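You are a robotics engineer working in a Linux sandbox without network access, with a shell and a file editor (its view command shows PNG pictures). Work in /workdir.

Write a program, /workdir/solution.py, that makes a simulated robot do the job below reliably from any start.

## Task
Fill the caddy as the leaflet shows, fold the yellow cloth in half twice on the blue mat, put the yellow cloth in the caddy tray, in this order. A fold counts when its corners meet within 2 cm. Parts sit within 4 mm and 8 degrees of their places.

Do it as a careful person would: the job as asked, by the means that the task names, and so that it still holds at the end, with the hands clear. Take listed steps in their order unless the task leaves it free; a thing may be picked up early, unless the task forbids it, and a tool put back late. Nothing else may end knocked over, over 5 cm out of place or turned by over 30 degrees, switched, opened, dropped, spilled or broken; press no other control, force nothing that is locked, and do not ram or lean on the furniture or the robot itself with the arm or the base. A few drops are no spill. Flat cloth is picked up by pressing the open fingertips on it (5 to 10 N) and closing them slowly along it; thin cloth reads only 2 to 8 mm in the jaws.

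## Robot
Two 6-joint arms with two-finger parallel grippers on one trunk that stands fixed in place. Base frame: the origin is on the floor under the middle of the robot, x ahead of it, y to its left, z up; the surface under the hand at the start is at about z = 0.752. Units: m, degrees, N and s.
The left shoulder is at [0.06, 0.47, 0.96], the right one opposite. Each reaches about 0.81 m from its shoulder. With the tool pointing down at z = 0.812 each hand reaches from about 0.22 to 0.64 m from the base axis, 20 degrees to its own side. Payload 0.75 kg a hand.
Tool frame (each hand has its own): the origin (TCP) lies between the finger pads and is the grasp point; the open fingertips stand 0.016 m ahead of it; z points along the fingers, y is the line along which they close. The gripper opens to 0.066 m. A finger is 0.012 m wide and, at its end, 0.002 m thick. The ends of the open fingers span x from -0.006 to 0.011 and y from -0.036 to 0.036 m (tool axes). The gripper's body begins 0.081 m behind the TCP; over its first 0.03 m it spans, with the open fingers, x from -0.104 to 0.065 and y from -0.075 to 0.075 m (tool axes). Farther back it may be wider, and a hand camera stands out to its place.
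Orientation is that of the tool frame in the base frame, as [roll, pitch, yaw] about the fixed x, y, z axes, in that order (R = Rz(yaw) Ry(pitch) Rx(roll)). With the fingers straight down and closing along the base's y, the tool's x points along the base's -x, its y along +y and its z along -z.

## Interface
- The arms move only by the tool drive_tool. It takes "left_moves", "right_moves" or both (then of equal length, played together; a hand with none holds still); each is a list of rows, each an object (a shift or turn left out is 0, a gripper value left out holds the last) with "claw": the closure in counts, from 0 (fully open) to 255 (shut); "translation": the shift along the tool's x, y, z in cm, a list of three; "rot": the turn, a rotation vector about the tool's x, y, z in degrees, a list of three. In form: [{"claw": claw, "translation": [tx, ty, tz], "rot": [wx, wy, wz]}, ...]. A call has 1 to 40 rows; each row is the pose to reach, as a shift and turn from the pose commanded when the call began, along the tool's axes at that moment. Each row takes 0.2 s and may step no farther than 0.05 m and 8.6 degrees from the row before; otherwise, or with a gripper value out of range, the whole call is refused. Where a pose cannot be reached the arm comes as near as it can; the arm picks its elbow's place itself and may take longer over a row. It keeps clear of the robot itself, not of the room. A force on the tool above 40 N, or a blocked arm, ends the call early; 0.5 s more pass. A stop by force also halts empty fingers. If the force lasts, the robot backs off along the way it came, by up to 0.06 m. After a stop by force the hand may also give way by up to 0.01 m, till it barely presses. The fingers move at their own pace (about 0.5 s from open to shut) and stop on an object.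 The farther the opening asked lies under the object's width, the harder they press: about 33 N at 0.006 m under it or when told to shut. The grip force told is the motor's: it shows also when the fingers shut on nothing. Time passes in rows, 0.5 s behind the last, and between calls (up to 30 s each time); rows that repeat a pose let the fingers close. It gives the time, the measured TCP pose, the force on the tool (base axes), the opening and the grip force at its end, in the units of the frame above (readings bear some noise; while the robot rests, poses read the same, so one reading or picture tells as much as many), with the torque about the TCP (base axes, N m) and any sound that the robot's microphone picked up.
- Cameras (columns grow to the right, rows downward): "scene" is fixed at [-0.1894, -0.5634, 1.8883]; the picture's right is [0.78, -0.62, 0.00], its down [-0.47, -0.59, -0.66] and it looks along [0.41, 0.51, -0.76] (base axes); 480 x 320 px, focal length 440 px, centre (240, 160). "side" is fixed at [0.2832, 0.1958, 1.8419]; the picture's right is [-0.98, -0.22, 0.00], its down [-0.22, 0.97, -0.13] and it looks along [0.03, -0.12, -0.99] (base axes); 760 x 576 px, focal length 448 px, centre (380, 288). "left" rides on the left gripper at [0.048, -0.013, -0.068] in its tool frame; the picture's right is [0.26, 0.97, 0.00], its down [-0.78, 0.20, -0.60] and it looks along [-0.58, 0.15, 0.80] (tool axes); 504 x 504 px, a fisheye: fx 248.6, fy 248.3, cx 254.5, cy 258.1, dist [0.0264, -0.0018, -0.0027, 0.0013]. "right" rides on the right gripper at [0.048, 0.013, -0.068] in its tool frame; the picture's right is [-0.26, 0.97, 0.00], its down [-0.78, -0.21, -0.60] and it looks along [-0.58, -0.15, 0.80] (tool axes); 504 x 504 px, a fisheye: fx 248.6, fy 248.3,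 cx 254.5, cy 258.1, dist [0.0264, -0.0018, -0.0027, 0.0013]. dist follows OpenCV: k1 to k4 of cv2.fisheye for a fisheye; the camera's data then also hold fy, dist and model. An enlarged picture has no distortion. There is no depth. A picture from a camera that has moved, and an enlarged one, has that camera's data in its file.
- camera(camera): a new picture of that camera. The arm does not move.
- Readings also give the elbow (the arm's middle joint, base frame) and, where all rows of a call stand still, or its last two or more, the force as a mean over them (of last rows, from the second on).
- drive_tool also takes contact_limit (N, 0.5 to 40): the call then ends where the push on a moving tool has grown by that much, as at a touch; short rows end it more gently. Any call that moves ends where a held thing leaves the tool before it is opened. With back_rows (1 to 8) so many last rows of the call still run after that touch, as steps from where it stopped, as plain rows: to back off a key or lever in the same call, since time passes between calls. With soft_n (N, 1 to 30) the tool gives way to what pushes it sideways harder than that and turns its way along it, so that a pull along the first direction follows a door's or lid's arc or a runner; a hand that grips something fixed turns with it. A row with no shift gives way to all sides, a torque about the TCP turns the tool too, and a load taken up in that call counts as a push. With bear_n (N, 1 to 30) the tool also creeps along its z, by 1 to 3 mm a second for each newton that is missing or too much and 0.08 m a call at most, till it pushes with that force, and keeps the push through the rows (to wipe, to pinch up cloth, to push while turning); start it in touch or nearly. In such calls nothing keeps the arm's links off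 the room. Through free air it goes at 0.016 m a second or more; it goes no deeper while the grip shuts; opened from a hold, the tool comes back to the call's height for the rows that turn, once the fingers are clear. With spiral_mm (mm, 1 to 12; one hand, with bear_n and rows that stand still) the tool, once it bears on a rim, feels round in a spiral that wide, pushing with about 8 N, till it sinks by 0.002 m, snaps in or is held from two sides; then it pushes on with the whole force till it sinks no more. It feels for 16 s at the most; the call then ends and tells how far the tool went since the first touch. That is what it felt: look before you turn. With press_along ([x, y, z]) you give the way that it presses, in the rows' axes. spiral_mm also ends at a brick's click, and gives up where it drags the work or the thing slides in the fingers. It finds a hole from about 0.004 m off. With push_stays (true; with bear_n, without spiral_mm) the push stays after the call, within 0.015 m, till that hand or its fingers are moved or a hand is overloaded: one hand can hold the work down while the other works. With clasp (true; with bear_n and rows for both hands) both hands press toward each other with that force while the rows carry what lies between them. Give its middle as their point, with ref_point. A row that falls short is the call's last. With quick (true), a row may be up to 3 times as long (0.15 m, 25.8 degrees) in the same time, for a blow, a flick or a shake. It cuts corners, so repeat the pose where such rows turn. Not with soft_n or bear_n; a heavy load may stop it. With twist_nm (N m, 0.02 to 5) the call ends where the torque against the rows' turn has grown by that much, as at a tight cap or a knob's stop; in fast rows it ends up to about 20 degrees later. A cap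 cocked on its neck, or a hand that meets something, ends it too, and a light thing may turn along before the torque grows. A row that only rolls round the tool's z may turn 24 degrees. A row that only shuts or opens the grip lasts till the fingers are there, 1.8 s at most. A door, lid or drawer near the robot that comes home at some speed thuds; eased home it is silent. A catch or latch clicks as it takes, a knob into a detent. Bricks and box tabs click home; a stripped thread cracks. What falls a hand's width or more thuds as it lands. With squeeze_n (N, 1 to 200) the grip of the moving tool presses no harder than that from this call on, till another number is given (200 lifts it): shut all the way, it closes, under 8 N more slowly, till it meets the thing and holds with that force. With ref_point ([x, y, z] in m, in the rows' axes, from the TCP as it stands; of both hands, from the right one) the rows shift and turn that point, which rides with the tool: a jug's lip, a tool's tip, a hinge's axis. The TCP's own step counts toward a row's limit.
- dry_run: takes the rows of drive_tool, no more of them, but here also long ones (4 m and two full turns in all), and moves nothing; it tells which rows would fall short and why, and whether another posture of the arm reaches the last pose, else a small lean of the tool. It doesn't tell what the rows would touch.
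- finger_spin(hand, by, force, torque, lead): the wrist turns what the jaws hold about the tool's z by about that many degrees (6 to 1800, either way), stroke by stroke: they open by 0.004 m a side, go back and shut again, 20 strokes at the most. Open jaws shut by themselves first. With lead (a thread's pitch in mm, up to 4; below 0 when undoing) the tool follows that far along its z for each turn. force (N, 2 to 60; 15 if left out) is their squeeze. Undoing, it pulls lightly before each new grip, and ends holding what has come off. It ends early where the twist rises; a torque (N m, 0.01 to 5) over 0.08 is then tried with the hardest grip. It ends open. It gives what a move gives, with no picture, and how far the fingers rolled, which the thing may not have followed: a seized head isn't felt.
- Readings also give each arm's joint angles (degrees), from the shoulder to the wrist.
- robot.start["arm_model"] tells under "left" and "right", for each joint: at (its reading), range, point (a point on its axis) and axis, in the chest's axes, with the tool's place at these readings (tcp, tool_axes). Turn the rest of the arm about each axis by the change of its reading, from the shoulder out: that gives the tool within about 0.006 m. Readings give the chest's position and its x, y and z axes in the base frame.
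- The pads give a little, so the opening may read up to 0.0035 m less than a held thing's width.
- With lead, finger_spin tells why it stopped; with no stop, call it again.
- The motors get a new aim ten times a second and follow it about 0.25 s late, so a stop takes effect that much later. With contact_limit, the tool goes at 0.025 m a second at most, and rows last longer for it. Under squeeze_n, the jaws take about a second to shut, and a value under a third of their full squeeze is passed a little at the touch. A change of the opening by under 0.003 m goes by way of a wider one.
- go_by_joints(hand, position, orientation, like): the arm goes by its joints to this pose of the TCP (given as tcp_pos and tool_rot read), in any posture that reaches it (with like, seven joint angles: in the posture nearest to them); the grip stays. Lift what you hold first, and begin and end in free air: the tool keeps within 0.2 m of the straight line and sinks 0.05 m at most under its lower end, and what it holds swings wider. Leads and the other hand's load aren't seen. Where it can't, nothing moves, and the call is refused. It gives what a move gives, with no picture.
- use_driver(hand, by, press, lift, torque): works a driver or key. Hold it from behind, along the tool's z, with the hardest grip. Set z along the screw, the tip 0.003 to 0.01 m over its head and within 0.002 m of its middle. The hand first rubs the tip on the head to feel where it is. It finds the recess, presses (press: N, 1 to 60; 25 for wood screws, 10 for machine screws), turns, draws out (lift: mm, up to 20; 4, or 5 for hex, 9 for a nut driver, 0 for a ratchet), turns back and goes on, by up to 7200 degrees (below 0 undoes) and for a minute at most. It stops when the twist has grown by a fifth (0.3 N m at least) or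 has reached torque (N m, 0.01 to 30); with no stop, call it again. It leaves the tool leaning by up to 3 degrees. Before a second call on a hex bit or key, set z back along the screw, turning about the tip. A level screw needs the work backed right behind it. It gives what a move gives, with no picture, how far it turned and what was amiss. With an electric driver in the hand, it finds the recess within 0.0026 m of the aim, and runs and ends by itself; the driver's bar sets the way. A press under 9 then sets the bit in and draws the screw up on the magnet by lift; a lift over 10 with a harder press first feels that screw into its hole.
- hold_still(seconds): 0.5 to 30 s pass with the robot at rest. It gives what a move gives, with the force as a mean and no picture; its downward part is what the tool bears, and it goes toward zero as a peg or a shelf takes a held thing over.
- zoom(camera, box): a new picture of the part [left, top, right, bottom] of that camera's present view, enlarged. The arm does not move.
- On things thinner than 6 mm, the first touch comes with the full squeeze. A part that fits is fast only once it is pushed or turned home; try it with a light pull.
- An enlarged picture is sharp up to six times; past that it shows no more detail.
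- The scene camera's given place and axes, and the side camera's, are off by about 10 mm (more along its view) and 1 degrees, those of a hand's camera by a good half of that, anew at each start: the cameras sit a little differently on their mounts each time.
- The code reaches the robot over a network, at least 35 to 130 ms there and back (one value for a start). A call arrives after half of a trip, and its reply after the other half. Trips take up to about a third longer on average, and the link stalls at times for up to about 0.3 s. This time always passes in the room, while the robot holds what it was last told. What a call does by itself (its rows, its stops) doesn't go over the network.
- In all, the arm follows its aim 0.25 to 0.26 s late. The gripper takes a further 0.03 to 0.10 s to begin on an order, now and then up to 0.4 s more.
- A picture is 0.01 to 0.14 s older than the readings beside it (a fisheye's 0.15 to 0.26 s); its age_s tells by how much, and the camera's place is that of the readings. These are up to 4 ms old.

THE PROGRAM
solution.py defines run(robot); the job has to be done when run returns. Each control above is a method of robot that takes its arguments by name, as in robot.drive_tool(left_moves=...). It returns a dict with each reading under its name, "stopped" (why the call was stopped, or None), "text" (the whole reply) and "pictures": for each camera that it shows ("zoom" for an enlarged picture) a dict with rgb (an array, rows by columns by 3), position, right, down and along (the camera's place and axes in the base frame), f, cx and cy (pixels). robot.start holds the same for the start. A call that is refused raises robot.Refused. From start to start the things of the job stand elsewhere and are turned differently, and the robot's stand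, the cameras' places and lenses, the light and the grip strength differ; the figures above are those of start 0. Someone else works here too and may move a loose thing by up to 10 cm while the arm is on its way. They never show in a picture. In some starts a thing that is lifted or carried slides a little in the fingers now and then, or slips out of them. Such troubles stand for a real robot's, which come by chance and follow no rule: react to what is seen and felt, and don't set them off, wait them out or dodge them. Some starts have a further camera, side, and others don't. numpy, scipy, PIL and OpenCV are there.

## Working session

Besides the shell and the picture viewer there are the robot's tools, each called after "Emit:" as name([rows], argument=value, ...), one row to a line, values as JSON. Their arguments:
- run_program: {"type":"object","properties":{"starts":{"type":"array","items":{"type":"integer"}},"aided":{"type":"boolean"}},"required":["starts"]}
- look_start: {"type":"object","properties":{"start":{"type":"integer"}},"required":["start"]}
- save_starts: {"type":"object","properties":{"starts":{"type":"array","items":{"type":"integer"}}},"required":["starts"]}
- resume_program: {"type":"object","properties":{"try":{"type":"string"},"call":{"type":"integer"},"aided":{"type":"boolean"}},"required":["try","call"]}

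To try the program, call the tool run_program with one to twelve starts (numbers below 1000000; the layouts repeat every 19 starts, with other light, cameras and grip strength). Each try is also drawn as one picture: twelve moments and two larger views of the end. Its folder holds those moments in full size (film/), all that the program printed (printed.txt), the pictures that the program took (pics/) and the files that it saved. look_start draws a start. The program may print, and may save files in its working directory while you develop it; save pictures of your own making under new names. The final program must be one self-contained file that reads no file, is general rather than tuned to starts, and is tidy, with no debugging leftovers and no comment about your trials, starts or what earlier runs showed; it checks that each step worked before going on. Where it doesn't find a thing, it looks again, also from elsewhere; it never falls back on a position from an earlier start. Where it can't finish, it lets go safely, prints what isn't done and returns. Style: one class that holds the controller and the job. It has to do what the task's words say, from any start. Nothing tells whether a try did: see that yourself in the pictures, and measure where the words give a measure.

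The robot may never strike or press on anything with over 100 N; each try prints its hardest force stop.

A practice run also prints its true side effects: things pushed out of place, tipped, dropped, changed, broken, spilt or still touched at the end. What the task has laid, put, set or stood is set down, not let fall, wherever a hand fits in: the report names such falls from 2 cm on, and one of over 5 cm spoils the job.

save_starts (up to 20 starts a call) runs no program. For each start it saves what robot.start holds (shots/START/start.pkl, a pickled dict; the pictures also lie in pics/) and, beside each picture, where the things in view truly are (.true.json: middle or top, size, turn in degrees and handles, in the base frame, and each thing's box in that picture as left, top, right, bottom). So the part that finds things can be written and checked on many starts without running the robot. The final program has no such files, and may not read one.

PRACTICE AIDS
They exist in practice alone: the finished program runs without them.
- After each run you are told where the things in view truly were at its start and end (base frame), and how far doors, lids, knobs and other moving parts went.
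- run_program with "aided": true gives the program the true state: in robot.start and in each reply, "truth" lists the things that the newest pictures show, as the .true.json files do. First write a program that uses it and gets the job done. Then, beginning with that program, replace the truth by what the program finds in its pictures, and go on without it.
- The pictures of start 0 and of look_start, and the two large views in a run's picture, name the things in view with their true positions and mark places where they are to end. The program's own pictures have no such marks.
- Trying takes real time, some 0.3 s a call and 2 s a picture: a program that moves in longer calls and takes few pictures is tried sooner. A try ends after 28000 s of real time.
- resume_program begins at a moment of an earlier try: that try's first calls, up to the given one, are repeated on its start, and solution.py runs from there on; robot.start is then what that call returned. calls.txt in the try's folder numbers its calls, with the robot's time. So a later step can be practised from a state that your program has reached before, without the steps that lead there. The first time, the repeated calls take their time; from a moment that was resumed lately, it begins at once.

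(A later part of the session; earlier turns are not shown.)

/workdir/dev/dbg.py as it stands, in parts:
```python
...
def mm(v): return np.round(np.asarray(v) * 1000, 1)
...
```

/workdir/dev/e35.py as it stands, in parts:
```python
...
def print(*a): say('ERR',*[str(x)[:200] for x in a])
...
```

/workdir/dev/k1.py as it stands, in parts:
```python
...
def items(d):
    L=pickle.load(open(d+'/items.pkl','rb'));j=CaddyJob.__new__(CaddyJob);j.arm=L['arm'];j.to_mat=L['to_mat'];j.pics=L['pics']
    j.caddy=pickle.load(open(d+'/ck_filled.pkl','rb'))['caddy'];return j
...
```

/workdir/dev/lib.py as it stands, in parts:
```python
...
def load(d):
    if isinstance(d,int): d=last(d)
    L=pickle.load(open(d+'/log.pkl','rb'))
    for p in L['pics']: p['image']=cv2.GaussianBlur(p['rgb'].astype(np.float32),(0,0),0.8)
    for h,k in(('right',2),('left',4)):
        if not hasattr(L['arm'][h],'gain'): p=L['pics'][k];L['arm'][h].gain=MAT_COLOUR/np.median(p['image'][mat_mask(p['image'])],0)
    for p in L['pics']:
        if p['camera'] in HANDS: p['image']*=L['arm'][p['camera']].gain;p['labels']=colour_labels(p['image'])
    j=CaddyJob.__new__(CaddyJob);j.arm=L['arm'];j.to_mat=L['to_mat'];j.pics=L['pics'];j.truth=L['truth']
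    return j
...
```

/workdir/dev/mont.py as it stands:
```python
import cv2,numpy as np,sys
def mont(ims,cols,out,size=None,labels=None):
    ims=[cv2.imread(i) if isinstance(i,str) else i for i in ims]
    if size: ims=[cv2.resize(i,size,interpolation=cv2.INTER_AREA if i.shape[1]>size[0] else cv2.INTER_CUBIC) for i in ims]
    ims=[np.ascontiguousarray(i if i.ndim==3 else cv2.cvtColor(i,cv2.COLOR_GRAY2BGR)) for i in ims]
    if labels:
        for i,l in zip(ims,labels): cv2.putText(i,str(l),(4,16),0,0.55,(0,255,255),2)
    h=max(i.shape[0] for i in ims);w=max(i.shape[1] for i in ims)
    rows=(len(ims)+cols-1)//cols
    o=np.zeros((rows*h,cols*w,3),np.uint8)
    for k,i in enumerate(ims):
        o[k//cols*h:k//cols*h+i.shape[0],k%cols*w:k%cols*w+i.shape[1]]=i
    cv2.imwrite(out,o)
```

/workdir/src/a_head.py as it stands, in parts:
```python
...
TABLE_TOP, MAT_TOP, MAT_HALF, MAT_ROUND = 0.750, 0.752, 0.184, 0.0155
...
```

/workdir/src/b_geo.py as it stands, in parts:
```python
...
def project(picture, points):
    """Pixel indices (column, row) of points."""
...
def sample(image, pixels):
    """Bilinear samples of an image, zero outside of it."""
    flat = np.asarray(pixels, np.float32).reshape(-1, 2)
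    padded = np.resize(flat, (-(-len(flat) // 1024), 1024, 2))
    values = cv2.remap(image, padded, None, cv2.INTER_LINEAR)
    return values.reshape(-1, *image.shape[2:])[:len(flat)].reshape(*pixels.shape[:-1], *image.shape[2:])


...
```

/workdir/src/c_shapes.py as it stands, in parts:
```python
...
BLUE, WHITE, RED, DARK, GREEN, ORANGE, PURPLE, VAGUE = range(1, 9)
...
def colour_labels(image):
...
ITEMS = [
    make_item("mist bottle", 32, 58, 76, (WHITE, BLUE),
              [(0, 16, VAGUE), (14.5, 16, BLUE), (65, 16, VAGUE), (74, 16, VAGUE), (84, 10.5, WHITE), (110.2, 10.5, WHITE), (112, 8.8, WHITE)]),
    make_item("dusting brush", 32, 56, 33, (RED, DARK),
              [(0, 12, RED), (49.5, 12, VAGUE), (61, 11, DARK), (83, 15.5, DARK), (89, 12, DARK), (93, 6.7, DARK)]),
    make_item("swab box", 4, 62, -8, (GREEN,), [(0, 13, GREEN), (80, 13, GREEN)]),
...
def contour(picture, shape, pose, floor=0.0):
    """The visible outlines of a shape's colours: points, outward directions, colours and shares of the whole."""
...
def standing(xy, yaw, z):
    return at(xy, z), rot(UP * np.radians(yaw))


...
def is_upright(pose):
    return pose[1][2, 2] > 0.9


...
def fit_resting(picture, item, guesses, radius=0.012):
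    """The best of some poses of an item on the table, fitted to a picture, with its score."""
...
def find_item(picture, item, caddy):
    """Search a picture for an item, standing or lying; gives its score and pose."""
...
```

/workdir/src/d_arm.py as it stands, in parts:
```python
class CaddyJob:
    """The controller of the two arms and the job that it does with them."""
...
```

```bash
cd /workdir && for s in 229 231 233; do echo "== $s"; head -40 runs/045_start$s/out.txt; ls runs/045_start$s; done; cat dev/k1.py; cat dev/k3.py; cat dev/dbg.py
```

```text
== 229
   look 2 right fit 0.96 sur 2.1 d [-11.9   1.4   3.4] [ 2.76  3.78 -0.99]
   look 6 left fit 0.92 sur 2.3 d [-5.5  2.1 -1.3] [ 3.89 -2.09 -3.6 ]
   look 7 right fit 1.00 sur 1.8 d [-4.4 -2.3 -0.8] [ 0.17 -0.39  0.12]
  23.4 locate_caddy -> ([-36.6, -309.2, 750.0], np.float64(0.03)) p7
  35.4 survey -> None p9
  35.4 next_step mist bottle -> ('left', [-140.0, -50.0, 752.0], 'from', [-19.0, 257.0, 750.0], 'up') p9
  52.5 pick left mist bottle -> (True, [-19.0, 256.0, 807.0], -30, [-0.3, 0.0, 57.1], 0.0308) p11
  57.2 check_grasp left mist bottle -> sc 0.96 gap 30.7 foot [-1.1  0.3 56.4] tilt [ 0.8 -0. ] err [1.4 0.8 0.7] T1 p12
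  67.9 let_go left mist bottle -> [-139.5, -51.1, 753.8] p12
  67.9 next_step mist bottle -> ('right', [63.0, -233.0, 754.0], 'from', [-140.0, -50.0, 752.0], 'up') p12
  87.7 pick right mist bottle -> (True, [-138.0, -49.0, 812.0], 60, [1.6, 0.0, 59.6], 0.0307) p14
  91.5 check_grasp right mist bottle -> sc 0.92 gap 30.7 foot [ 0.5  0.9 58.8] tilt [ 0.2 -1.3] err [0.1 0.8 0.3] T2 p15
  95.3 check_grasp right mist bottle -> sc 1.06 gap 30.7 foot [ 0.6  1.2 58.9] tilt [ 0.1 -1.7] err [0.4 2.1 0.1] T1 p16
 103.3 enter_socket mist bottle -> (True, [-0.2, -0.6, 0.4]) p16
 107.5 let_go right mist bottle -> [63.8, -232.8, 754.4] p16
 107.5 in_socket mist bottle -> True p17
 107.5 insert mist bottle -> (True, 0.66, [64.0, -232.1, 754.0]) p17
 107.5 next_step dusting brush -> ('left', [-140.0, -40.0, 752.0], 'from', [-70.0, 110.0, 752.0], 'up') p17
 125.7 pick left dusting brush -> (True, [-68.0, 106.0, 812.0], -45, [2.9, 0.0, 59.5], 0.0224) p19
 128.7 check_grasp left dusting brush -> sc 0.98 gap 22.4 foot [ 2.4 -0.8 54.5] tilt [0.6 0.4] err [-0.2  0.3  4.1] T2 p20
 136.3 let_go left dusting brush -> [-139.8, -40.3, 755.9] p20
 136.3 next_step dusting brush -> ('right', [64.0, -275.0, 754.0], 'from', [-140.0, -40.0, 752.0], 'up') p20
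 156.2 pick right dusting brush -> (True, [-139.0, -38.0, 807.0], 60, [-0.8, -0.0, 55.2], 0.0227) p22
 160.2 check_grasp right dusting brush -> sc 0.79 gap 22.7 foot [-1.8  0.  54.8] tilt [ 0.5 -0.1] err [ 0.6  2.6 -0.5] T1 p23
 163.2 check_grasp right dusting brush -> sc 0.84 gap 22.7 foot [-1.7  0.2 54.7] tilt [ 0.4 -0.2] err [ 0.6  2.7 -0. ] T0 p24
 174.2 enter_socket dusting brush -> (True, [-0.7, 1.1, -0.4]) p24
 178.1 let_go right dusting brush -> [62.5, -273.0, 753.6] p24
 178.1 in_socket dusting brush -> True p25
 178.1 insert dusting brush -> (True, 0.64, [63.5, -274.1, 754.0]) p25
 178.1 next_step swab box -> ('left', [-181.0, -68.0, 765.0], 'from', [-92.0, 444.0, 763.0], 'LYING') p25
 183.6 pick left swab box -> (False, [-102.0, 422.0, 899.0], -5, None, 0.0661) p26
 183.6 next_step swab box -> ('left', [-140.0, -40.0, 752.0], 'from', [-109.0, 303.0, 750.0], 'up') p26
 196.0 pick left swab box -> (True, [-108.0, 304.0, 811.0], 23, [0.6, -0.0, 61.4], 0.025) p28
 203.7 check_grasp left swab box -> sc 0.96 gap 25.0 foot [-1.1  0.1 61.2] tilt [ 0.1 -0. ] err [ 0.5 -1.5 -0.9] T0 p29
 213.5 let_go left swab box -> [-140.7, -37.0, 751.9] p29
 213.5 next_step swab box -> ('right', [63.0, -315.0, 754.0], 'from', [-140.0, -40.0, 752.0], 'up') p29
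 229.9 pick right swab box -> (True, [-140.0, -33.0, 813.0], 88, [0.4, -0.0, 60.6], 0.0248) p31
 234.3 check_grasp right swab box -> sc 1.19 gap 24.8 foot [-0.4 -0.1 65.8] tilt [-0.2 -0.1] err [ 1.   3.  -2.6] T0 p32
 237.4 check_grasp right swab box -> sc 1.16 gap 24.8 foot [-0.3 -0.1 66.1] tilt [-0.6 -0.2] err [ 1.1  3.8 -2.7] T1 p33
 244.6 check_grasp right swab box -> sc 1.14 gap 24.8 foot [ 0.4 -0.2 66. ] tilt [-1.2 -0.1] err [ 0.6  3.7 -1.9] T1 p34
calls.txt
film
film.png
log.pkl
out.txt
pics
printed.txt
solution.py
== 231
   look 5 right fit 1.00 sur 1.7 d [-3.7 -2.  -0.2] [ 0.02  0.56 -0.06]
  20.1 locate_caddy -> ([-36.5, -309.0, 750.0], np.float64(-0.24)) p5
  31.7 survey -> None p7
  31.7 next_step mist bottle -> ('left', [-140.0, -40.0, 752.0], 'from', [-151.0, 235.0, 750.0], 'up') p7
  37.1 pick left mist bottle -> (False, [-151.0, 233.0, 888.0], -45, None, 0.0541) p8
  37.1 next_step mist bottle -> ('left', [-181.0, -69.0, 768.0], 'from', [40.0, 290.0, 766.0], 'LYING') p8
  42.8 pick left mist bottle -> (False, [-16.0, 296.0, 902.0], -20, None, 0.0664) p10
  64.7 survey -> None p14
  64.7 next_step mist bottle -> ('left', [-140.0, -40.0, 752.0], 'from', [-151.0, 235.0, 750.0], 'up') p14
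  70.4 pick left mist bottle -> (False, [-150.0, 235.0, 891.0], -45, None, 0.0539) p15
  70.4 next_step mist bottle -> ('left', [-181.0, -68.0, 768.0], 'from', [38.0, 288.0, 766.0], 'LYING') p15
  75.9 pick left mist bottle -> (False, [-20.0, 297.0, 900.0], -20, None, 0.066) p17
  97.5 survey -> None p21
  97.5 next_step mist bottle -> ('left', [-140.0, -40.0, 752.0], 'from', [-151.0, 235.0, 750.0], 'up') p21
 103.2 pick left mist bottle -> (False, [-150.0, 236.0, 891.0], -45, None, 0.0539) p22
 103.2 next_step mist bottle -> ('left', [-181.0, -68.0, 768.0], 'from', [40.0, 285.0, 766.0], 'LYING') p22
 108.3 pick left mist bottle -> (False, [-18.0, 293.0, 900.0], -20, None, 0.0662) p24
 131.0 survey -> None p28
 131.0 next_step mist bottle -> ('left', [-140.0, -40.0, 752.0], 'from', [-151.0, 235.0, 750.0], 'up') p28
 135.7 pick left mist bottle -> (False, [-152.0, 235.0, 890.0], -45, None, 0.0538) p29
 135.7 next_step mist bottle -> ('left', [-181.0, -68.0, 768.0], 'from', [40.0, 287.0, 766.0], 'LYING') p29
 141.2 pick left mist bottle -> (False, [-17.0, 295.0, 900.0], -20, None, 0.0658) p31
 157.6 survey -> None p34
 157.6 next_step mist bottle -> ('left', [-140.0, -40.0, 752.0], 'from', [-151.0, 233.0, 750.0], 'up') p34
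 163.7 pick left mist bottle -> (False, [-153.0, 235.0, 888.0], -46, None, 0.0542) p35
 163.7 next_step mist bottle -> ('left', [-181.0, -68.0, 768.0], 'from', [41.0, 287.0, 766.0], 'LYING') p35
 168.8 pick left mist bottle -> (False, [-16.0, 295.0, 902.0], -20, None, 0.066) p37
 192.3 survey -> None p41
 192.3 next_step mist bottle -> ('left', [-140.0, -40.0, 752.0], 'from', [-151.0, 235.0, 750.0], 'up') p41
 197.7 pick left mist bottle -> (False, [-151.0, 236.0, 890.0], -45, None, 0.054) p42
 197.7 next_step mist bottle -> ('left', [-181.0, -68.0, 768.0], 'from', [40.0, 284.0, 766.0], 'LYING') p42
 203.2 pick left mist bottle -> (False, [-17.0, 293.0, 902.0], -20, None, 0.066) p44
 219.0 survey -> None p47
 219.0 next_step mist bottle -> ('left', [-140.0, -40.0, 752.0], 'from', [-151.0, 233.0, 750.0], 'up') p47
 225.1 pick left mist bottle -> (False, [-153.0, 234.0, 887.0], -45, None, 0.054) p48
 225.1 next_step mist bottle -> ('left', [-181.0, -68.0, 768.0], 'from', [41.0, 289.0, 766.0], 'LYING') p48
 230.5 pick left mist bottle -> (False, [-16.0, 297.0, 902.0], -20, None, 0.0661) p50
Traceback (most recent call last):
  File "solution.py", line 1869, in run
    try: j = Dbg.begin(robot, globals().get('CK')); experiment(j)
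calls.txt
film
film.png
log.pkl
out.txt
pics
printed.txt
solution.py
== 233
   look 3 right fit 0.99 sur 1.4 d [-1.1  3.2  3.2] [ 1.49  1.9  -2.73]
   look 5 left fit 1.00 sur 1.4 d [3.2 5.9 0.6] [1.74 0.81 0.83]
  19.3 locate_caddy -> ([-36.3, -308.9, 750.0], np.float64(-0.13)) p6
   look 7 left fit 0.95 sur 1.5 d [ 8.   1.9 -0.6] [ 0.24 -0.19  0.04]
  30.2 survey -> None p8
  30.2 next_step mist bottle -> ('left', [-140.0, -40.0, 752.0], 'from', [-118.0, 305.0, 750.0], 'up') p8
  50.2 pick left mist bottle -> (True, [-113.0, 304.0, 810.0], -30, [4.3, -0.0, 60.3], 0.0306) p10
  54.6 check_grasp left mist bottle -> sc 1.05 gap 30.6 foot [ 3.6  0.3 59.5] tilt [-0.3 -0.1] err [ 1.1 -0.8  0.3] T1 p11
  64.1 let_go left mist bottle -> [-139.5, -39.7, 752.4] p11
  64.1 next_step mist bottle -> ('right', [64.0, -233.0, 754.0], 'from', [-140.0, -40.0, 752.0], 'up') p11
  86.7 pick right mist bottle -> (True, [-140.0, -41.0, 808.0], 60, [-1.9, 0.0, 55.6], 0.0309) p13
  90.5 check_grasp right mist bottle -> sc 1.11 gap 30.9 foot [-1.   0.1 54.5] tilt [ 0.5 -0.3] err [-0.2  0.5  0.9] T1 p14
  93.6 check_grasp right mist bottle -> sc 1.09 gap 30.9 foot [-0.8  0.1 54.7] tilt [ 0.3 -0.4] err [0.  0.8 0.7] T0 p15
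 105.1 enter_socket mist bottle -> (True, [1.2, -0.1, 1.0]) p15
 109.1 let_go right mist bottle -> [64.6, -232.9, 755.0] p15
 109.1 in_socket mist bottle -> True p16
 109.1 insert mist bottle -> (True, 0.66, [63.2, -233.1, 754.0]) p16
 109.1 next_step dusting brush -> ('left', [-140.0, -40.0, 752.0], 'from', [-36.0, 164.0, 752.0], 'up') p16
 128.4 pick left dusting brush -> (True, [-38.0, 161.0, 806.0], -30, [-2.0, -0.0, 54.3], 0.0227) p18
 132.0 check_grasp left dusting brush -> sc 1.01 gap 22.7 foot [-0.8 -0.4 51.3] tilt [0.8 0.4] err [-0.6  0.6  2.3] T1 p19
 140.4 let_go left dusting brush -> [-139.6, -41.3, 754.4] p19
 140.4 next_step dusting brush -> ('right', [63.0, -276.0, 754.0], 'from', [-140.0, -40.0, 752.0], 'up') p19
 160.1 pick right dusting brush -> (True, [-139.0, -41.0, 808.0], 60, [-0.4, -0.0, 56.1], 0.0227) p21
 164.1 check_grasp right dusting brush -> sc 0.80 gap 22.7 foot [ 0.2 -0.3 55.1] tilt [0.2 0. ] err [0.4 0.8 1.3] T0 p22
 166.8 check_grasp right dusting brush -> sc 0.82 gap 22.7 foot [ 0.3 -0.2 55.1] tilt [ 0.1 -0. ] err [-0.1  0.3  1.5] T0 p23
 177.9 enter_socket dusting brush -> (True, [0.5, 0.2, 1.1]) p23
 181.5 let_go right dusting brush -> [63.8, -276.4, 755.1] p23
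 181.5 in_socket dusting brush -> True p24
 181.5 insert dusting brush -> (True, 0.67, [63.4, -276.8, 754.0]) p24
 181.5 next_step swab box -> ('left', [-140.0, -40.0, 752.0], 'from', [-149.0, 401.0, 750.0], 'up') p24
 196.3 pick left swab box -> (True, [-149.0, 402.0, 812.0], -32, [-0.8, -0.0, 62.3], 0.0247) p26
 201.9 check_grasp left swab box -> sc 1.08 gap 24.7 foot [-1.6  0.1 63.6] tilt [0.1 0. ] err [-0.5 -0.4 -1.6] T1 p27
 210.5 let_go left swab box -> [-140.2, -40.1, 751.1] p27
 210.5 next_step swab box -> ('right', [63.0, -318.0, 754.0], 'from', [-140.0, -40.0, 752.0], 'up') p27
 230.0 pick right swab box -> (True, [-138.0, -38.0, 817.0], 87, [1.8, 0.0, 64.6], 0.0248) p29
 234.2 check_grasp right swab box -> sc 0.88 gap 24.8 foot [ 2.1  0.6 64.1] tilt [ 0.1 -0.3] err [-0.1  1.   0.2] T2 p30
 237.1 check_grasp right swab box -> sc 0.87 gap 24.8 foot [ 2.4  1.1 63.5] tilt [-0.  -0.5] err [0.1 1.4 0.6] T1 p31
 248.0 enter_socket swab box -> (True, [0.4, 0.5, 0.9]) p31
 252.0 let_go right swab box -> [63.5, -316.8, 754.9] p31
 252.0 in_socket swab box -> True p32
calls.txt
film
film.png
log.pkl
out.txt
pics
printed.txt
solution.py
from lib import *
import re
def items(d):
    L=pickle.load(open(d+'/items.pkl','rb'));j=CaddyJob.__new__(CaddyJob);j.arm=L['arm'];j.to_mat=L['to_mat'];j.pics=L['pics']
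    j.caddy=pickle.load(open(d+'/ck_filled.pkl','rb'))['caddy'];return j
def prep(j,i):
    p=j.pics[i];p['image']=cv2.GaussianBlur(p['rgb'].astype(np.float32),(0,0),0.8)*j.arm[p['camera']].gain;p['labels']=colour_labels(p['image']);return p
if __name__=='__main__':
  R={i.name:[] for i in ITEMS};E={i.name:[] for i in ITEMS}
  for d in sorted(glob.glob('runs/03[789]_*')):
    if not os.path.exists(d+'/items.pkl'): continue
    j=items(d);T=open(d+'/out.txt').read()
    for n,i in re.findall(r'in_socket (.*) -> True p(\d+)',T):
        it=[x for x in ITEMS if x.name==n][0];p=prep(j,int(i));S=j.socket(it)
        sc,pose=match(p,it,S,level_shifts(0.003,0.001),BAR_TOP,0.002,0.3);R[n].append((round(float(sc),2),d[-3:]))
    for n,v,s in re.findall(r'let_go right (.*) -> (\[.*\]) p\d+\n.*in_socket.*\n.*insert .* -> \(True, [\d.]+, (\[.*\])\)',T):
        E[n].append(np.array(eval(v))-eval(s))
  for n in R:
    print(n,len(R[n]),sorted(R[n])[:6],'med',np.median([a for a,b in R[n]]));e=np.array(E[n]);print('   foot err xy',np.sort(np.linalg.norm(e[:,:2],axis=1))[-4:],'z',np.sort(e[:,2])[[0,1,-3,-2,-1]])
from k1 import *
import time
def elsewhere(picture, caddy):
    fits=[max(match(picture, CADDY, turned(caddy, yaw), shifts, width=0.003, least=0.08)[0] for yaw in yaws) for shifts,yaws in ((level_shifts(0.006,0.002),[0]),(level_shifts(0.1,0.005),range(-8,9,4)))]
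    return fits
R=[];t=time.time()
for d in sorted(glob.glob('runs/040_*')+glob.glob('runs/039_*')[:6]):
    if not os.path.exists(d+'/items.pkl'): continue
    j=items(d);T=open(d+'/out.txt').read();row=[]
    for k,n,i in re.findall(r'(check_grasp right|in_socket) (.*) -> .* p(\d+)',T):
        p=prep(j,int(i));c=j.caddy
        if d.endswith('159') : c=standing(np.array([-0.0364,-0.3088]),-0.13,TABLE_TOP)
        a,b=elsewhere(p,c);row.append((b-a,a,k[0],n[0],int(i)))
    row.sort(reverse=True);print(d[-3:],len(row),' '.join('%s%s%d:%.2f+%.2f'%(k,n,i,a,e) for e,a,k,n,i in (row if d.endswith('159') else row[:4])),'min %.2f'%min(r[1] for r in row),flush=True)
print(time.time()-t)

import pickle, os, time, traceback
np.set_printoptions(precision=4, suppress=True, linewidth=200)
OUT = open('out.txt', 'w')
def say(*a): OUT.write(' '.join(map(str, a)) + '\n'); OUT.flush()
def mm(v): return np.round(np.asarray(v) * 1000, 1)
class Dbg(CaddyJob):
    n = 0; pics = []; truth = None
    def snap(self, camera, box=None):
        p = super().snap(camera, box)
        p['q'] = self.arm[camera].q.copy() if camera in HANDS else None
        p['n'] = len(self.pics); p['t'] = self.now['time_s']; self.pics.append(p)
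        if len(self.pics) > 4: self.pics[-5] = {k: v for k, v in self.pics[-5].items() if k not in ('image', 'labels', 'known')}
        return p
    def take(self, reply):
        super().take(reply)
        if reply.get('truth'): self.truth = {**(self.truth or {}), **{t['name']: t for t in reply['truth']}}
        if reply.get('stopped'): say('   stopped', reply['time_s'], reply['stopped'][:90])
    def drive(self, paths, *a, **o):
        ok = super().drive(paths, *a, **o)
        for h, P in paths.items():
            miss = np.linalg.norm(self.true_pose(h, P[-1])[0] - self.pose(h)[0])
            if ok and miss > 0.03: say('   MISS', h, mm(miss), self.now['text'][:160].replace('\n', ' '))
        return ok
    def learn_pose(self, p):
        a = self.pose(p['camera']); super().learn_pose(p); b = self.pose(p['camera'])
        if p['edge_fit'] < 0.8 or np.linalg.norm(b[0] - a[0]) > 0.003: say('   look', p['n'], p['camera'], 'fit %.2f sur %.1f' % (p['edge_fit'], p.get('surprise', 0)), 'd', mm(b[0] - a[0]), np.degrees(turn_of(b[1] @ a[1].T)).round(2))
    def origin(self): return at(self.truth['blue mat']['top'], 0)
    def show(self, h, tag=''):
        r = self.now; say(tag, 't', r['time_s'], h, mm(self.pose(h)[0]), 'F', r[h + '_force'], 'gap', r[h + '_finger_gap'], r[h + '_gripper_force'])
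    def top(self, c=(0, 0), half=0.27, cam='side', z=0.76):
        cam = cam if cam in self.fixed else 'scene'; p = self.fixed[cam]; P = at(c, z); P = self.to_mat[0].T @ (P - self.to_mat[1])
        d = P - p['position']; z = d @ p['along']; u = p['f'] * (d @ p['right']) / z + p['cx']; v = p['f'] * (d @ p['down']) / z + p['cy']; k = p['f'] * half / z
        H, W = p['rgb'].shape[:2]
        return self.snap(cam, [max(0, u - k), max(0, v - k), min(W, u + k), min(H, v + k)])
    def checkpoint(self, name):
        self.take(self.robot.hold_still(seconds=0.5))
        d = {k: v for k, v in self.__dict__.items() if k not in ('robot', 'now')}
        d.pop('last_fit', 0); pickle.dump(d, open(f'ck_{name}.pkl', 'wb')); say('CHECKPOINT', name, self.now['time_s'])
    @classmethod
    def begin(cls, robot, ck=None):
        if robot.start['time_s'] > 0:
            import glob
            for f in sorted(glob.glob('/workdir/runs/*/out.txt')):
                for l in open(f):
                    w = l.split()
                    if w[:1] == ['CHECKPOINT'] and abs(float(w[2]) - robot.start['time_s']) < 0.051:
                        g = os.path.dirname(f) + f'/ck_{w[1]}.pkl'; d = pickle.load(open(g, 'rb')); k = cls.__new__(cls); k.__dict__.update(d)
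                        if all(np.abs(d['arm'][h].q - np.radians(robot.start[h + '_joint angles'])[JOINTS]).max() < 0.01 for h in HANDS): ck = g
            say('FROM', ck)
        if ck is None:
            j = cls(robot); j.fixed = {k: v for k, v in robot.start['pictures'].items() if k not in HANDS}; return j
        j = cls.__new__(cls); j.__dict__.update(pickle.load(open(ck, 'rb'))); j.robot = robot; j.take(robot.start)
        j.placed = [i for i in ITEMS if i.name in [o.name for o in j.placed]]
        for h in HANDS:
            if not hasattr(j.arm[h], 'view'): j.arm[h].view = dict(rgb=np.zeros((504, 504, 3), np.uint8), f=248.6, fy=248.3, cx=254.5, cy=258.1, dist=[0.0264, -0.0018, -0.0027, 0.0013], model='fisheye')
        return j
    def dump(self):
        pickle.dump(dict(pics=[{k: v for k, v in p.items() if k not in ('image', 'labels', 'known')} for p in self.pics], arm=self.arm, to_mat=self.to_mat, truth=self.truth), open('log.pkl', 'wb'))
def run(robot):
    j = None
    try: j = Dbg.begin(robot, globals().get('CK')); experiment(j)
    except Exception: say(traceback.format_exc()[-1800:])
    try: j.dump()
    except Exception: say(traceback.format_exc()[-600:])
NAMES=dict(zip([i.name for i in ITEMS],['screen mist bottle','dusting brush','swab box','lens pen','dropper bottle']))
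def traced(name,fmt=None):
    base=getattr(CaddyJob,name)
    def f(self,*a,**k):
        r=base(self,*a,**k);say('%6.1f'%self.now['time_s'],name,*[getattr(x,'name',x) for x in a if isinstance(x,(str,SimpleNamespace))],'->',fmt(self,r,*a) if fmt else r,'p%d'%(len(self.pics)-1));return r
    setattr(Dbg,name,f)
def true_of(j,item):
    t=(j.truth or {}).get(NAMES[item.name]);return None if t is None else np.array(t['centre'])-j.origin()
def f_grasp(j,r,h,item):
    if r is None: return 'LOST gap %.4f'%j.gap(h)
    p=r;pose=p['known'][0][1];sc=j.last_fit[1][0] if j.last_fit[0] is p else -1;p['fit']=(item.name,pose);t=true_of(j,item)
    return 'sc %.2f gap %.1f foot %s tilt %s'%(sc,j.gap(h)*1000,mm(j.grasp[0]),np.degrees(j.grasp[1][:2,2]).round(1))+('' if t is None else ' err %s T%s'%(mm(pose[0]+pose[1][:,2]*item.height/2-t),j.truth[NAMES[item.name]]['tilt']))
Dbg.last_fit=(None,)
traced('in_socket');traced('next_step',lambda j,r,it:(r[0],r[1] and mm(r[1][0]).round().tolist(),'from',mm(j.seen[it.name][0]).round().tolist(),'up' if is_upright(j.seen[it.name]) else 'LYING'))
traced('enter_socket',lambda j,r,it:(r,mm(getattr(j,'seat_miss',0)).tolist()))
traced('check_grasp',f_grasp)
traced('pick',lambda j,r,h,it,g:(r,mm(j.pose(h)[0]).round().tolist(),round(heading(j.pose(h)[1][:,1])-90),mm(j.grasp[0]).tolist() if r else None,j.gap(h)))
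for n in('survey',): traced(n)
traced('insert',lambda j,r,it:(r,round(float(getattr(j,'caddy_score',0)),2),mm(j.socket(it)[0]).tolist()))
traced('locate_caddy',lambda j,r:(mm(j.caddy[0]).tolist(),round(heading(j.caddy[1][:,0]),2)))
traced('let_go',lambda j,r,h,it:mm(compose(j.at_release,j.had)[0]).tolist() if j.had else None);traced('items_in_place',lambda j,r:len(r));traced('give_up_item')
_lg=Dbg.let_go
def lg(j,h,*a): j.at_release=j.pose(h);j.had=j.grasp;return _lg(j,h,*a)
Dbg.let_go=lg
```

```bash
cd /workdir && sed -n 40,75p runs/045_start229/out.txt; echo; sed -n 40,100p runs/045_start233/out.txt; cat > dev/k5.py <<'E'
from lib import *
import sys
def load(run,s):
    d=glob.glob(f'runs/{int(run):03d}_start{s}')[0]
    f=d+'/items.pkl' if os.path.exists(d+'/items.pkl') else d+'/log.pkl'
    L=pickle.load(open(f,'rb'));j=CaddyJob.__new__(CaddyJob);j.arm=L['arm'];j.to_mat=L['to_mat'];j.pics=L['pics'];return j
def prep(j,i):
    p=j.pics[i];p['image']=cv2.GaussianBlur(p['rgb'].astype(np.float32),(0,0),0.8)*j.arm[p['camera']].gain;p['labels']=colour_labels(p['image']);return p
PAL=np.array([[90,60,60],[0,0,255],[255,255,255],[255,0,0],[0,0,0],[0,200,0],[255,140,0],[160,0,200],[0,0,0]],np.uint8)
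if __name__=='__main__':
    T=[]
    for a in sys.argv[2:]:
        s,i=a.split(':');j=load(sys.argv[1],s);p=prep(j,int(i))
        A=cv2.resize(p['rgb'],(440,440));B=cv2.resize(PAL[p['labels']],(440,440),interpolation=0);cv2.putText(A,a,(5,20),0,.6,(255,0,255),2);T.append(np.vstack([A,B]));print(a,j.arm[p['camera']].gain)
    cv2.imwrite('v/a.png',np.hstack(T)[...,::-1])
E
python3 dev/k5.py 45 231:7 231:8 231:9 231:10
```

```text
 244.6 check_grasp right swab box -> sc 1.14 gap 24.8 foot [ 0.4 -0.2 66. ] tilt [-1.2 -0.1] err [ 0.6  3.7 -1.9] T1 p34
 255.7 enter_socket swab box -> (True, [-0.4, 0.3, -1.6]) p34
 259.7 let_go right swab box -> [61.9, -314.8, 752.4] p34
 259.7 in_socket swab box -> True p35
 259.7 insert swab box -> (True, 0.6, [62.3, -315.1, 754.0]) p35
 259.7 next_step lens pen -> ('left', [-140.0, -40.0, 752.0], 'from', [-178.0, 262.0, 750.0], 'up') p35
 278.3 pick left lens pen -> (True, [-178.0, 260.0, 815.0], -30, [-1.6, -0.0, 64.6], 0.0188) p37
 282.5 check_grasp left lens pen -> sc 1.00 gap 18.8 foot [-2.6  0.2 63.9] tilt [0.5 0. ] err [ 1.3 -0.4  0.2] T1 p38
 292.6 let_go left lens pen -> [-139.8, -41.8, 754.1] p38
 292.6 next_step lens pen -> ('right', [63.0, -352.0, 754.0], 'from', [-140.0, -40.0, 752.0], 'up') p38
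 310.0 pick right lens pen -> (True, [-140.0, -40.0, 820.0], 60, [0.4, -0.0, 68.0], 0.0194) p40
 314.8 check_grasp right lens pen -> sc 0.81 gap 19.4 foot [-29.7   0.1  78.3] tilt [22.3  0. ] err [  0.   13.4 -13.7] T1 p41
 319.1 check_grasp right lens pen -> sc 1.04 gap 19.4 foot [-29.5   0.1  77.1] tilt [22.5  0. ] err [  0.3   8.  -15.7] T22 p42
 332.6 enter_socket lens pen -> (False, [-0.4, 14.1, 5.3]) p42
 338.4 check_grasp right lens pen -> sc 0.77 gap 19.4 foot [-31.7   0.2  70. ] tilt [24.2  0. ] err [ -7.    8.6 -12.7] T43 p43
 345.9 let_go right lens pen -> [-141.5, -41.3, 748.1] p43
 350.4 locate_caddy -> ([-38.0, -309.2, 750.0], np.float64(0.02)) p44
 350.4 in_socket lens pen -> False p44
 350.4 insert lens pen -> (np.False_, 0.68, [62.0, -354.2, 754.0]) p44
 350.4 next_step lens pen -> ('right', [62.0, -354.0, 754.0], 'from', [-140.0, -40.0, 752.0], 'up') p44
 354.9 pick right lens pen -> (False, [-140.0, -37.0, 875.0], 60, None, 0.0418) p45
 354.9 next_step lens pen -> ('right', [-94.0, -61.0, 762.0], 'from', [-118.0, -70.0, 762.0], 'LYING') p45
 369.4 pick right lens pen -> (True, [-150.0, -32.0, 771.0], -47, [-49.1, -0.0, 8.7], 0.0188) p47
 380.9 let_go right lens pen -> [-93.9, -61.7, 761.9] p47
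 380.9 next_step lens pen -> ('right', [-140.0, -40.0, 752.0], 'from', [-94.0, -61.0, 762.0], 'LYING') p47
 402.9 let_go right lens pen -> None p49
 402.9 pick right lens pen -> (False, [-162.0, -32.0, 863.0], -204, None, 0.0278) p49
 408.2 survey -> None p50
 408.2 next_step lens pen -> ('right', [-140.0, -40.0, 752.0], 'from', [-94.0, -63.0, 762.0], 'LYING') p50
 428.3 let_go right lens pen -> None p52
 428.3 pick right lens pen -> (False, [-166.0, -33.0, 863.0], -203, None, 0.0281) p52
 433.6 survey -> None p53
 433.6 next_step lens pen -> ('right', [-140.0, -40.0, 752.0], 'from', [-94.0, -63.0, 762.0], 'LYING') p53
 453.9 let_go right lens pen -> None p55
 453.9 pick right lens pen -> (False, [-164.0, -33.0, 864.0], -204, None, 0.028) p55
 459.1 survey -> None p56

 252.0 in_socket swab box -> True p32
 252.0 insert swab box -> (True, 0.68, [63.0, -317.5, 754.0]) p32
 252.0 next_step lens pen -> ('left', [-140.0, -40.0, 752.0], 'from', [-10.0, 411.0, 750.0], 'up') p32
 268.4 pick left lens pen -> (True, [-9.0, 410.0, 816.0], 0, [0.6, -0.0, 66.2], 0.0188) p34
 275.5 check_grasp left lens pen -> sc 1.17 gap 18.8 foot [-0.5  0.  65.2] tilt [0.5 0. ] err [0.5 1.  0.7] T1 p35
 284.4 let_go left lens pen -> [-140.6, -38.9, 752.8] p35
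 284.4 next_step lens pen -> ('right', [63.0, -354.0, 754.0], 'from', [-140.0, -40.0, 752.0], 'up') p35
 301.4 pick right lens pen -> (True, [-141.0, -39.0, 818.0], 60, [0.6, -0.0, 65.9], 0.0186) p37
 306.1 check_grasp right lens pen -> sc 0.48 gap 18.5 foot [-0.  -0.7 66. ] tilt [0.4 0.2] err [0.3 2.1 0.6] T1 p38
 309.0 check_grasp right lens pen -> sc 0.69 gap 18.8 foot [ 1.3 -0.8 65.9] tilt [-0.3  0.3] err [0.2 1.5 0.5] T1 p39
 320.1 enter_socket lens pen -> (True, [0.6, -1.3, 0.1]) p39
 323.8 let_go right lens pen -> [63.5, -355.6, 754.1] p39
 323.8 in_socket lens pen -> True p40
 323.8 insert lens pen -> (True, 0.77, [62.7, -354.2, 754.0]) p40
 323.8 next_step dropper bottle -> ('left', [-140.0, -40.0, 752.0], 'from', [-57.0, 243.0, 750.0], 'up') p40
 341.8 pick left dropper bottle -> (True, [-59.0, 242.0, 803.0], -30, [-3.3, -0.0, 52.8], 0.0218) p42
 345.8 check_grasp left dropper bottle -> sc 1.06 gap 21.8 foot [-2.4  0.4 52.7] tilt [ 0.6 -0.1] err [ 0.9  0.6 -0.8] T1 p43
 353.4 let_go left dropper bottle -> [-139.7, -38.1, 751.6] p43
 353.4 next_step dropper bottle -> ('right', [63.0, -389.0, 754.0], 'from', [-140.0, -40.0, 752.0], 'up') p43
 372.1 pick right dropper bottle -> (True, [-142.0, -40.0, 804.0], 60, [-1.8, -0.0, 52.3], 0.022) p45
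 376.9 check_grasp right dropper bottle -> sc 0.91 gap 22.0 foot [ 0.  -0.5 52.7] tilt [-0.3  0.2] err [0.4 1.7 0.1] T1 p46
 376.9 enter_socket dropper bottle -> (False, [0.6, -1.3, 0.1]) p46
 383.2 check_grasp right dropper bottle -> sc 1.00 gap 22.0 foot [ 0.  -0.9 52.7] tilt [-0.3  0.5] err [ 0.6  0.5 -0.9] T1 p47
 390.8 let_go right dropper bottle -> [-140.0, -39.8, 751.0] p47
 394.2 locate_caddy -> ([-37.2, -310.2, 750.0], np.float64(0.46)) p48
 394.2 in_socket dropper bottle -> False p48
 394.2 insert dropper bottle -> (np.False_, 0.77, [63.4, -389.4, 754.0]) p48
 394.2 next_step dropper bottle -> ('right', [63.0, -389.0, 754.0], 'from', [-140.0, -40.0, 752.0], 'up') p48
 407.6 pick right dropper bottle -> (True, [-141.0, -40.0, 805.0], 60, [-0.7, -0.0, 52.9], 0.0215) p50
 412.4 check_grasp right dropper bottle -> sc 1.05 gap 21.5 foot [-0.5 -0.4 52.7] tilt [0.  0.2] err [0.6 1.1 0.3] T1 p51
 415.2 check_grasp right dropper bottle -> sc 1.15 gap 21.5 foot [-0.5 -0.5 52.9] tilt [0.  0.3] err [0.7 1.1 0.1] T0 p52
 426.3 enter_socket dropper bottle -> (True, [0.1, -0.2, 0.1]) p52
 430.4 let_go right dropper bottle -> [63.2, -388.9, 754.1] p52
 430.4 in_socket dropper bottle -> True p53
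 430.4 insert dropper bottle -> (True, 0.79, [63.2, -388.8, 754.0]) p53
 433.5 locate_caddy -> ([-37.4, -308.1, 750.0], np.float64(-0.44)) p54
 436.6 in_socket mist bottle -> False p55
 436.6 in_socket mist bottle -> False p56
 436.6 in_socket dusting brush -> True p56
 436.6 in_socket swab box -> True p56
 436.6 in_socket lens pen -> True p56
 436.6 in_socket dropper bottle -> True p56
 436.6 items_in_place -> 4 p56
 497.2 survey -> None p68
 497.2 next_step mist bottle -> (None, None, 'from', [207.0, -294.0, 766.0], 'LYING') p68
 539.6 survey -> None p77
 539.6 next_step mist bottle -> (None, None, 'from', [204.0, -286.0, 766.0], 'LYING') p77
 583.2 survey -> None p86
 583.2 next_step mist bottle -> (None, None, 'from', [204.0, -288.0, 766.0], 'LYING') p86
 625.3 survey -> None p95
 625.3 next_step mist bottle -> (None, None, 'from', [204.0, -288.0, 766.0], 'LYING') p95
 667.7 survey -> None p104
 667.7 next_step mist bottle -> ('right', [63.0, -233.0, 754.0], 'from', [64.0, -234.0, 754.0], 'up') p104
 688.4 pick right mist bottle -> (True, [65.0, -232.0, 812.0], 90, [1.4, 0.0, 57.9], 0.0307) p106
 690.8 check_grasp right mist bottle -> sc 1.10 gap 30.7 foot [ 1.2  0.1 57.3] tilt [-0.2 -0.2] err [0.2 0.6 0.3] T1 p107
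 693.7 check_grasp right mist bottle -> sc 1.10 gap 30.7 foot [ 1.5  0.1 57.4] tilt [-0.4 -0.3] err [ 0.  -0.   0.9] T1 p108
 703.5 enter_socket mist bottle -> (True, [1.5, -1.3, 0.6]) p108
 708.2 let_go right mist bottle -> [64.8, -232.5, 754.6] p108
 708.2 in_socket mist bottle -> True p109
 708.2 insert mist bottle -> (True, 0.38, [63.0, -231.3, 754.0]) p109
 711.4 locate_caddy -> ([-38.7, -310.8, 750.0], np.float64(0.76)) p110
231:7 [0.94 0.92 0.94]
231:8 [0.94 0.92 0.94]
231:9 [0.94 0.92 0.94]
231:10 [0.94 0.92 0.94]
```

View /workdir/v/a.png

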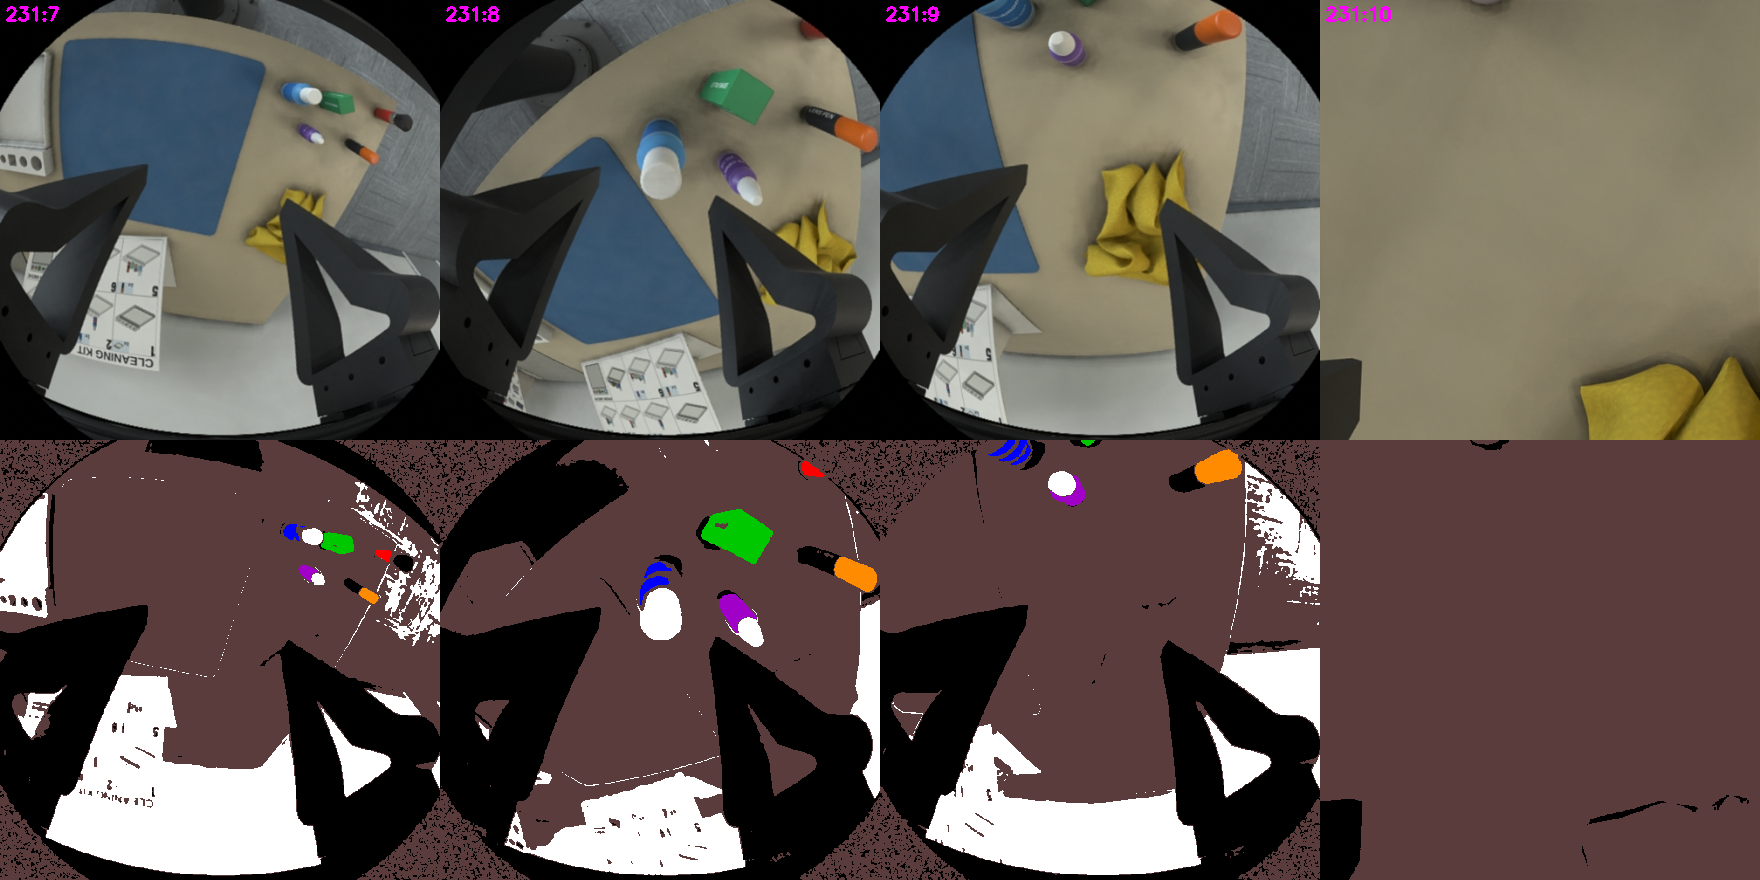

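```bash
cd /workdir && cat > dev/k6.py <<'E'
from k5 import *
j=load(45,231);cad=standing(np.array([-0.0365,-0.309]),-0.24,TABLE_TOP)
for i in (7,8,15,22):
    p=prep(j,i);it=ITEMS[0]
    sc,pose=find_item(p,it,cad);print(i,sc,mm(pose[0]),is_upright(pose), pose[1][:,2].round(2))
    print('  upright',fit_resting(p,it,[standing(np.array([-0.151,0.235]),0,TABLE_TOP)],0.018)[0])
    pts,out,col,sh=contour(p,it,pose);print('  visible share',sh.sum())
    pts,out,col,sh=contour(p,it,standing(np.array([-0.151,0.235]),0,TABLE_TOP))
    hsv=cv2.cvtColor(p['image'],cv2.COLOR_RGB2HSV);v=sample(hsv,project(p,pts[col==BLUE]-0.0025*out[col==BLUE]));print(np.percentile(v,[5,25,50,75,95],axis=0).round(2).T)
E
python3 dev/k6.py; python3 dev/k5.py 45 233:55 233:56 233:109 229:48
```

```text
233:55 [1.32 1.29 1.28]
233:56 [1.32 1.29 1.28]
233:109 [1.32 1.29 1.28]
229:48 [1.58 1.48 1.43]Traceback (most recent call last):
  File "/workdir/dev/k6.py", line 5, in <module>
    sc,pose=find_item(p,it,cad);print(i,sc,mm(pose[0]),is_upright(pose), pose[1][:,2].round(2))
                                           ^^
NameError: name 'mm' is not defined
```

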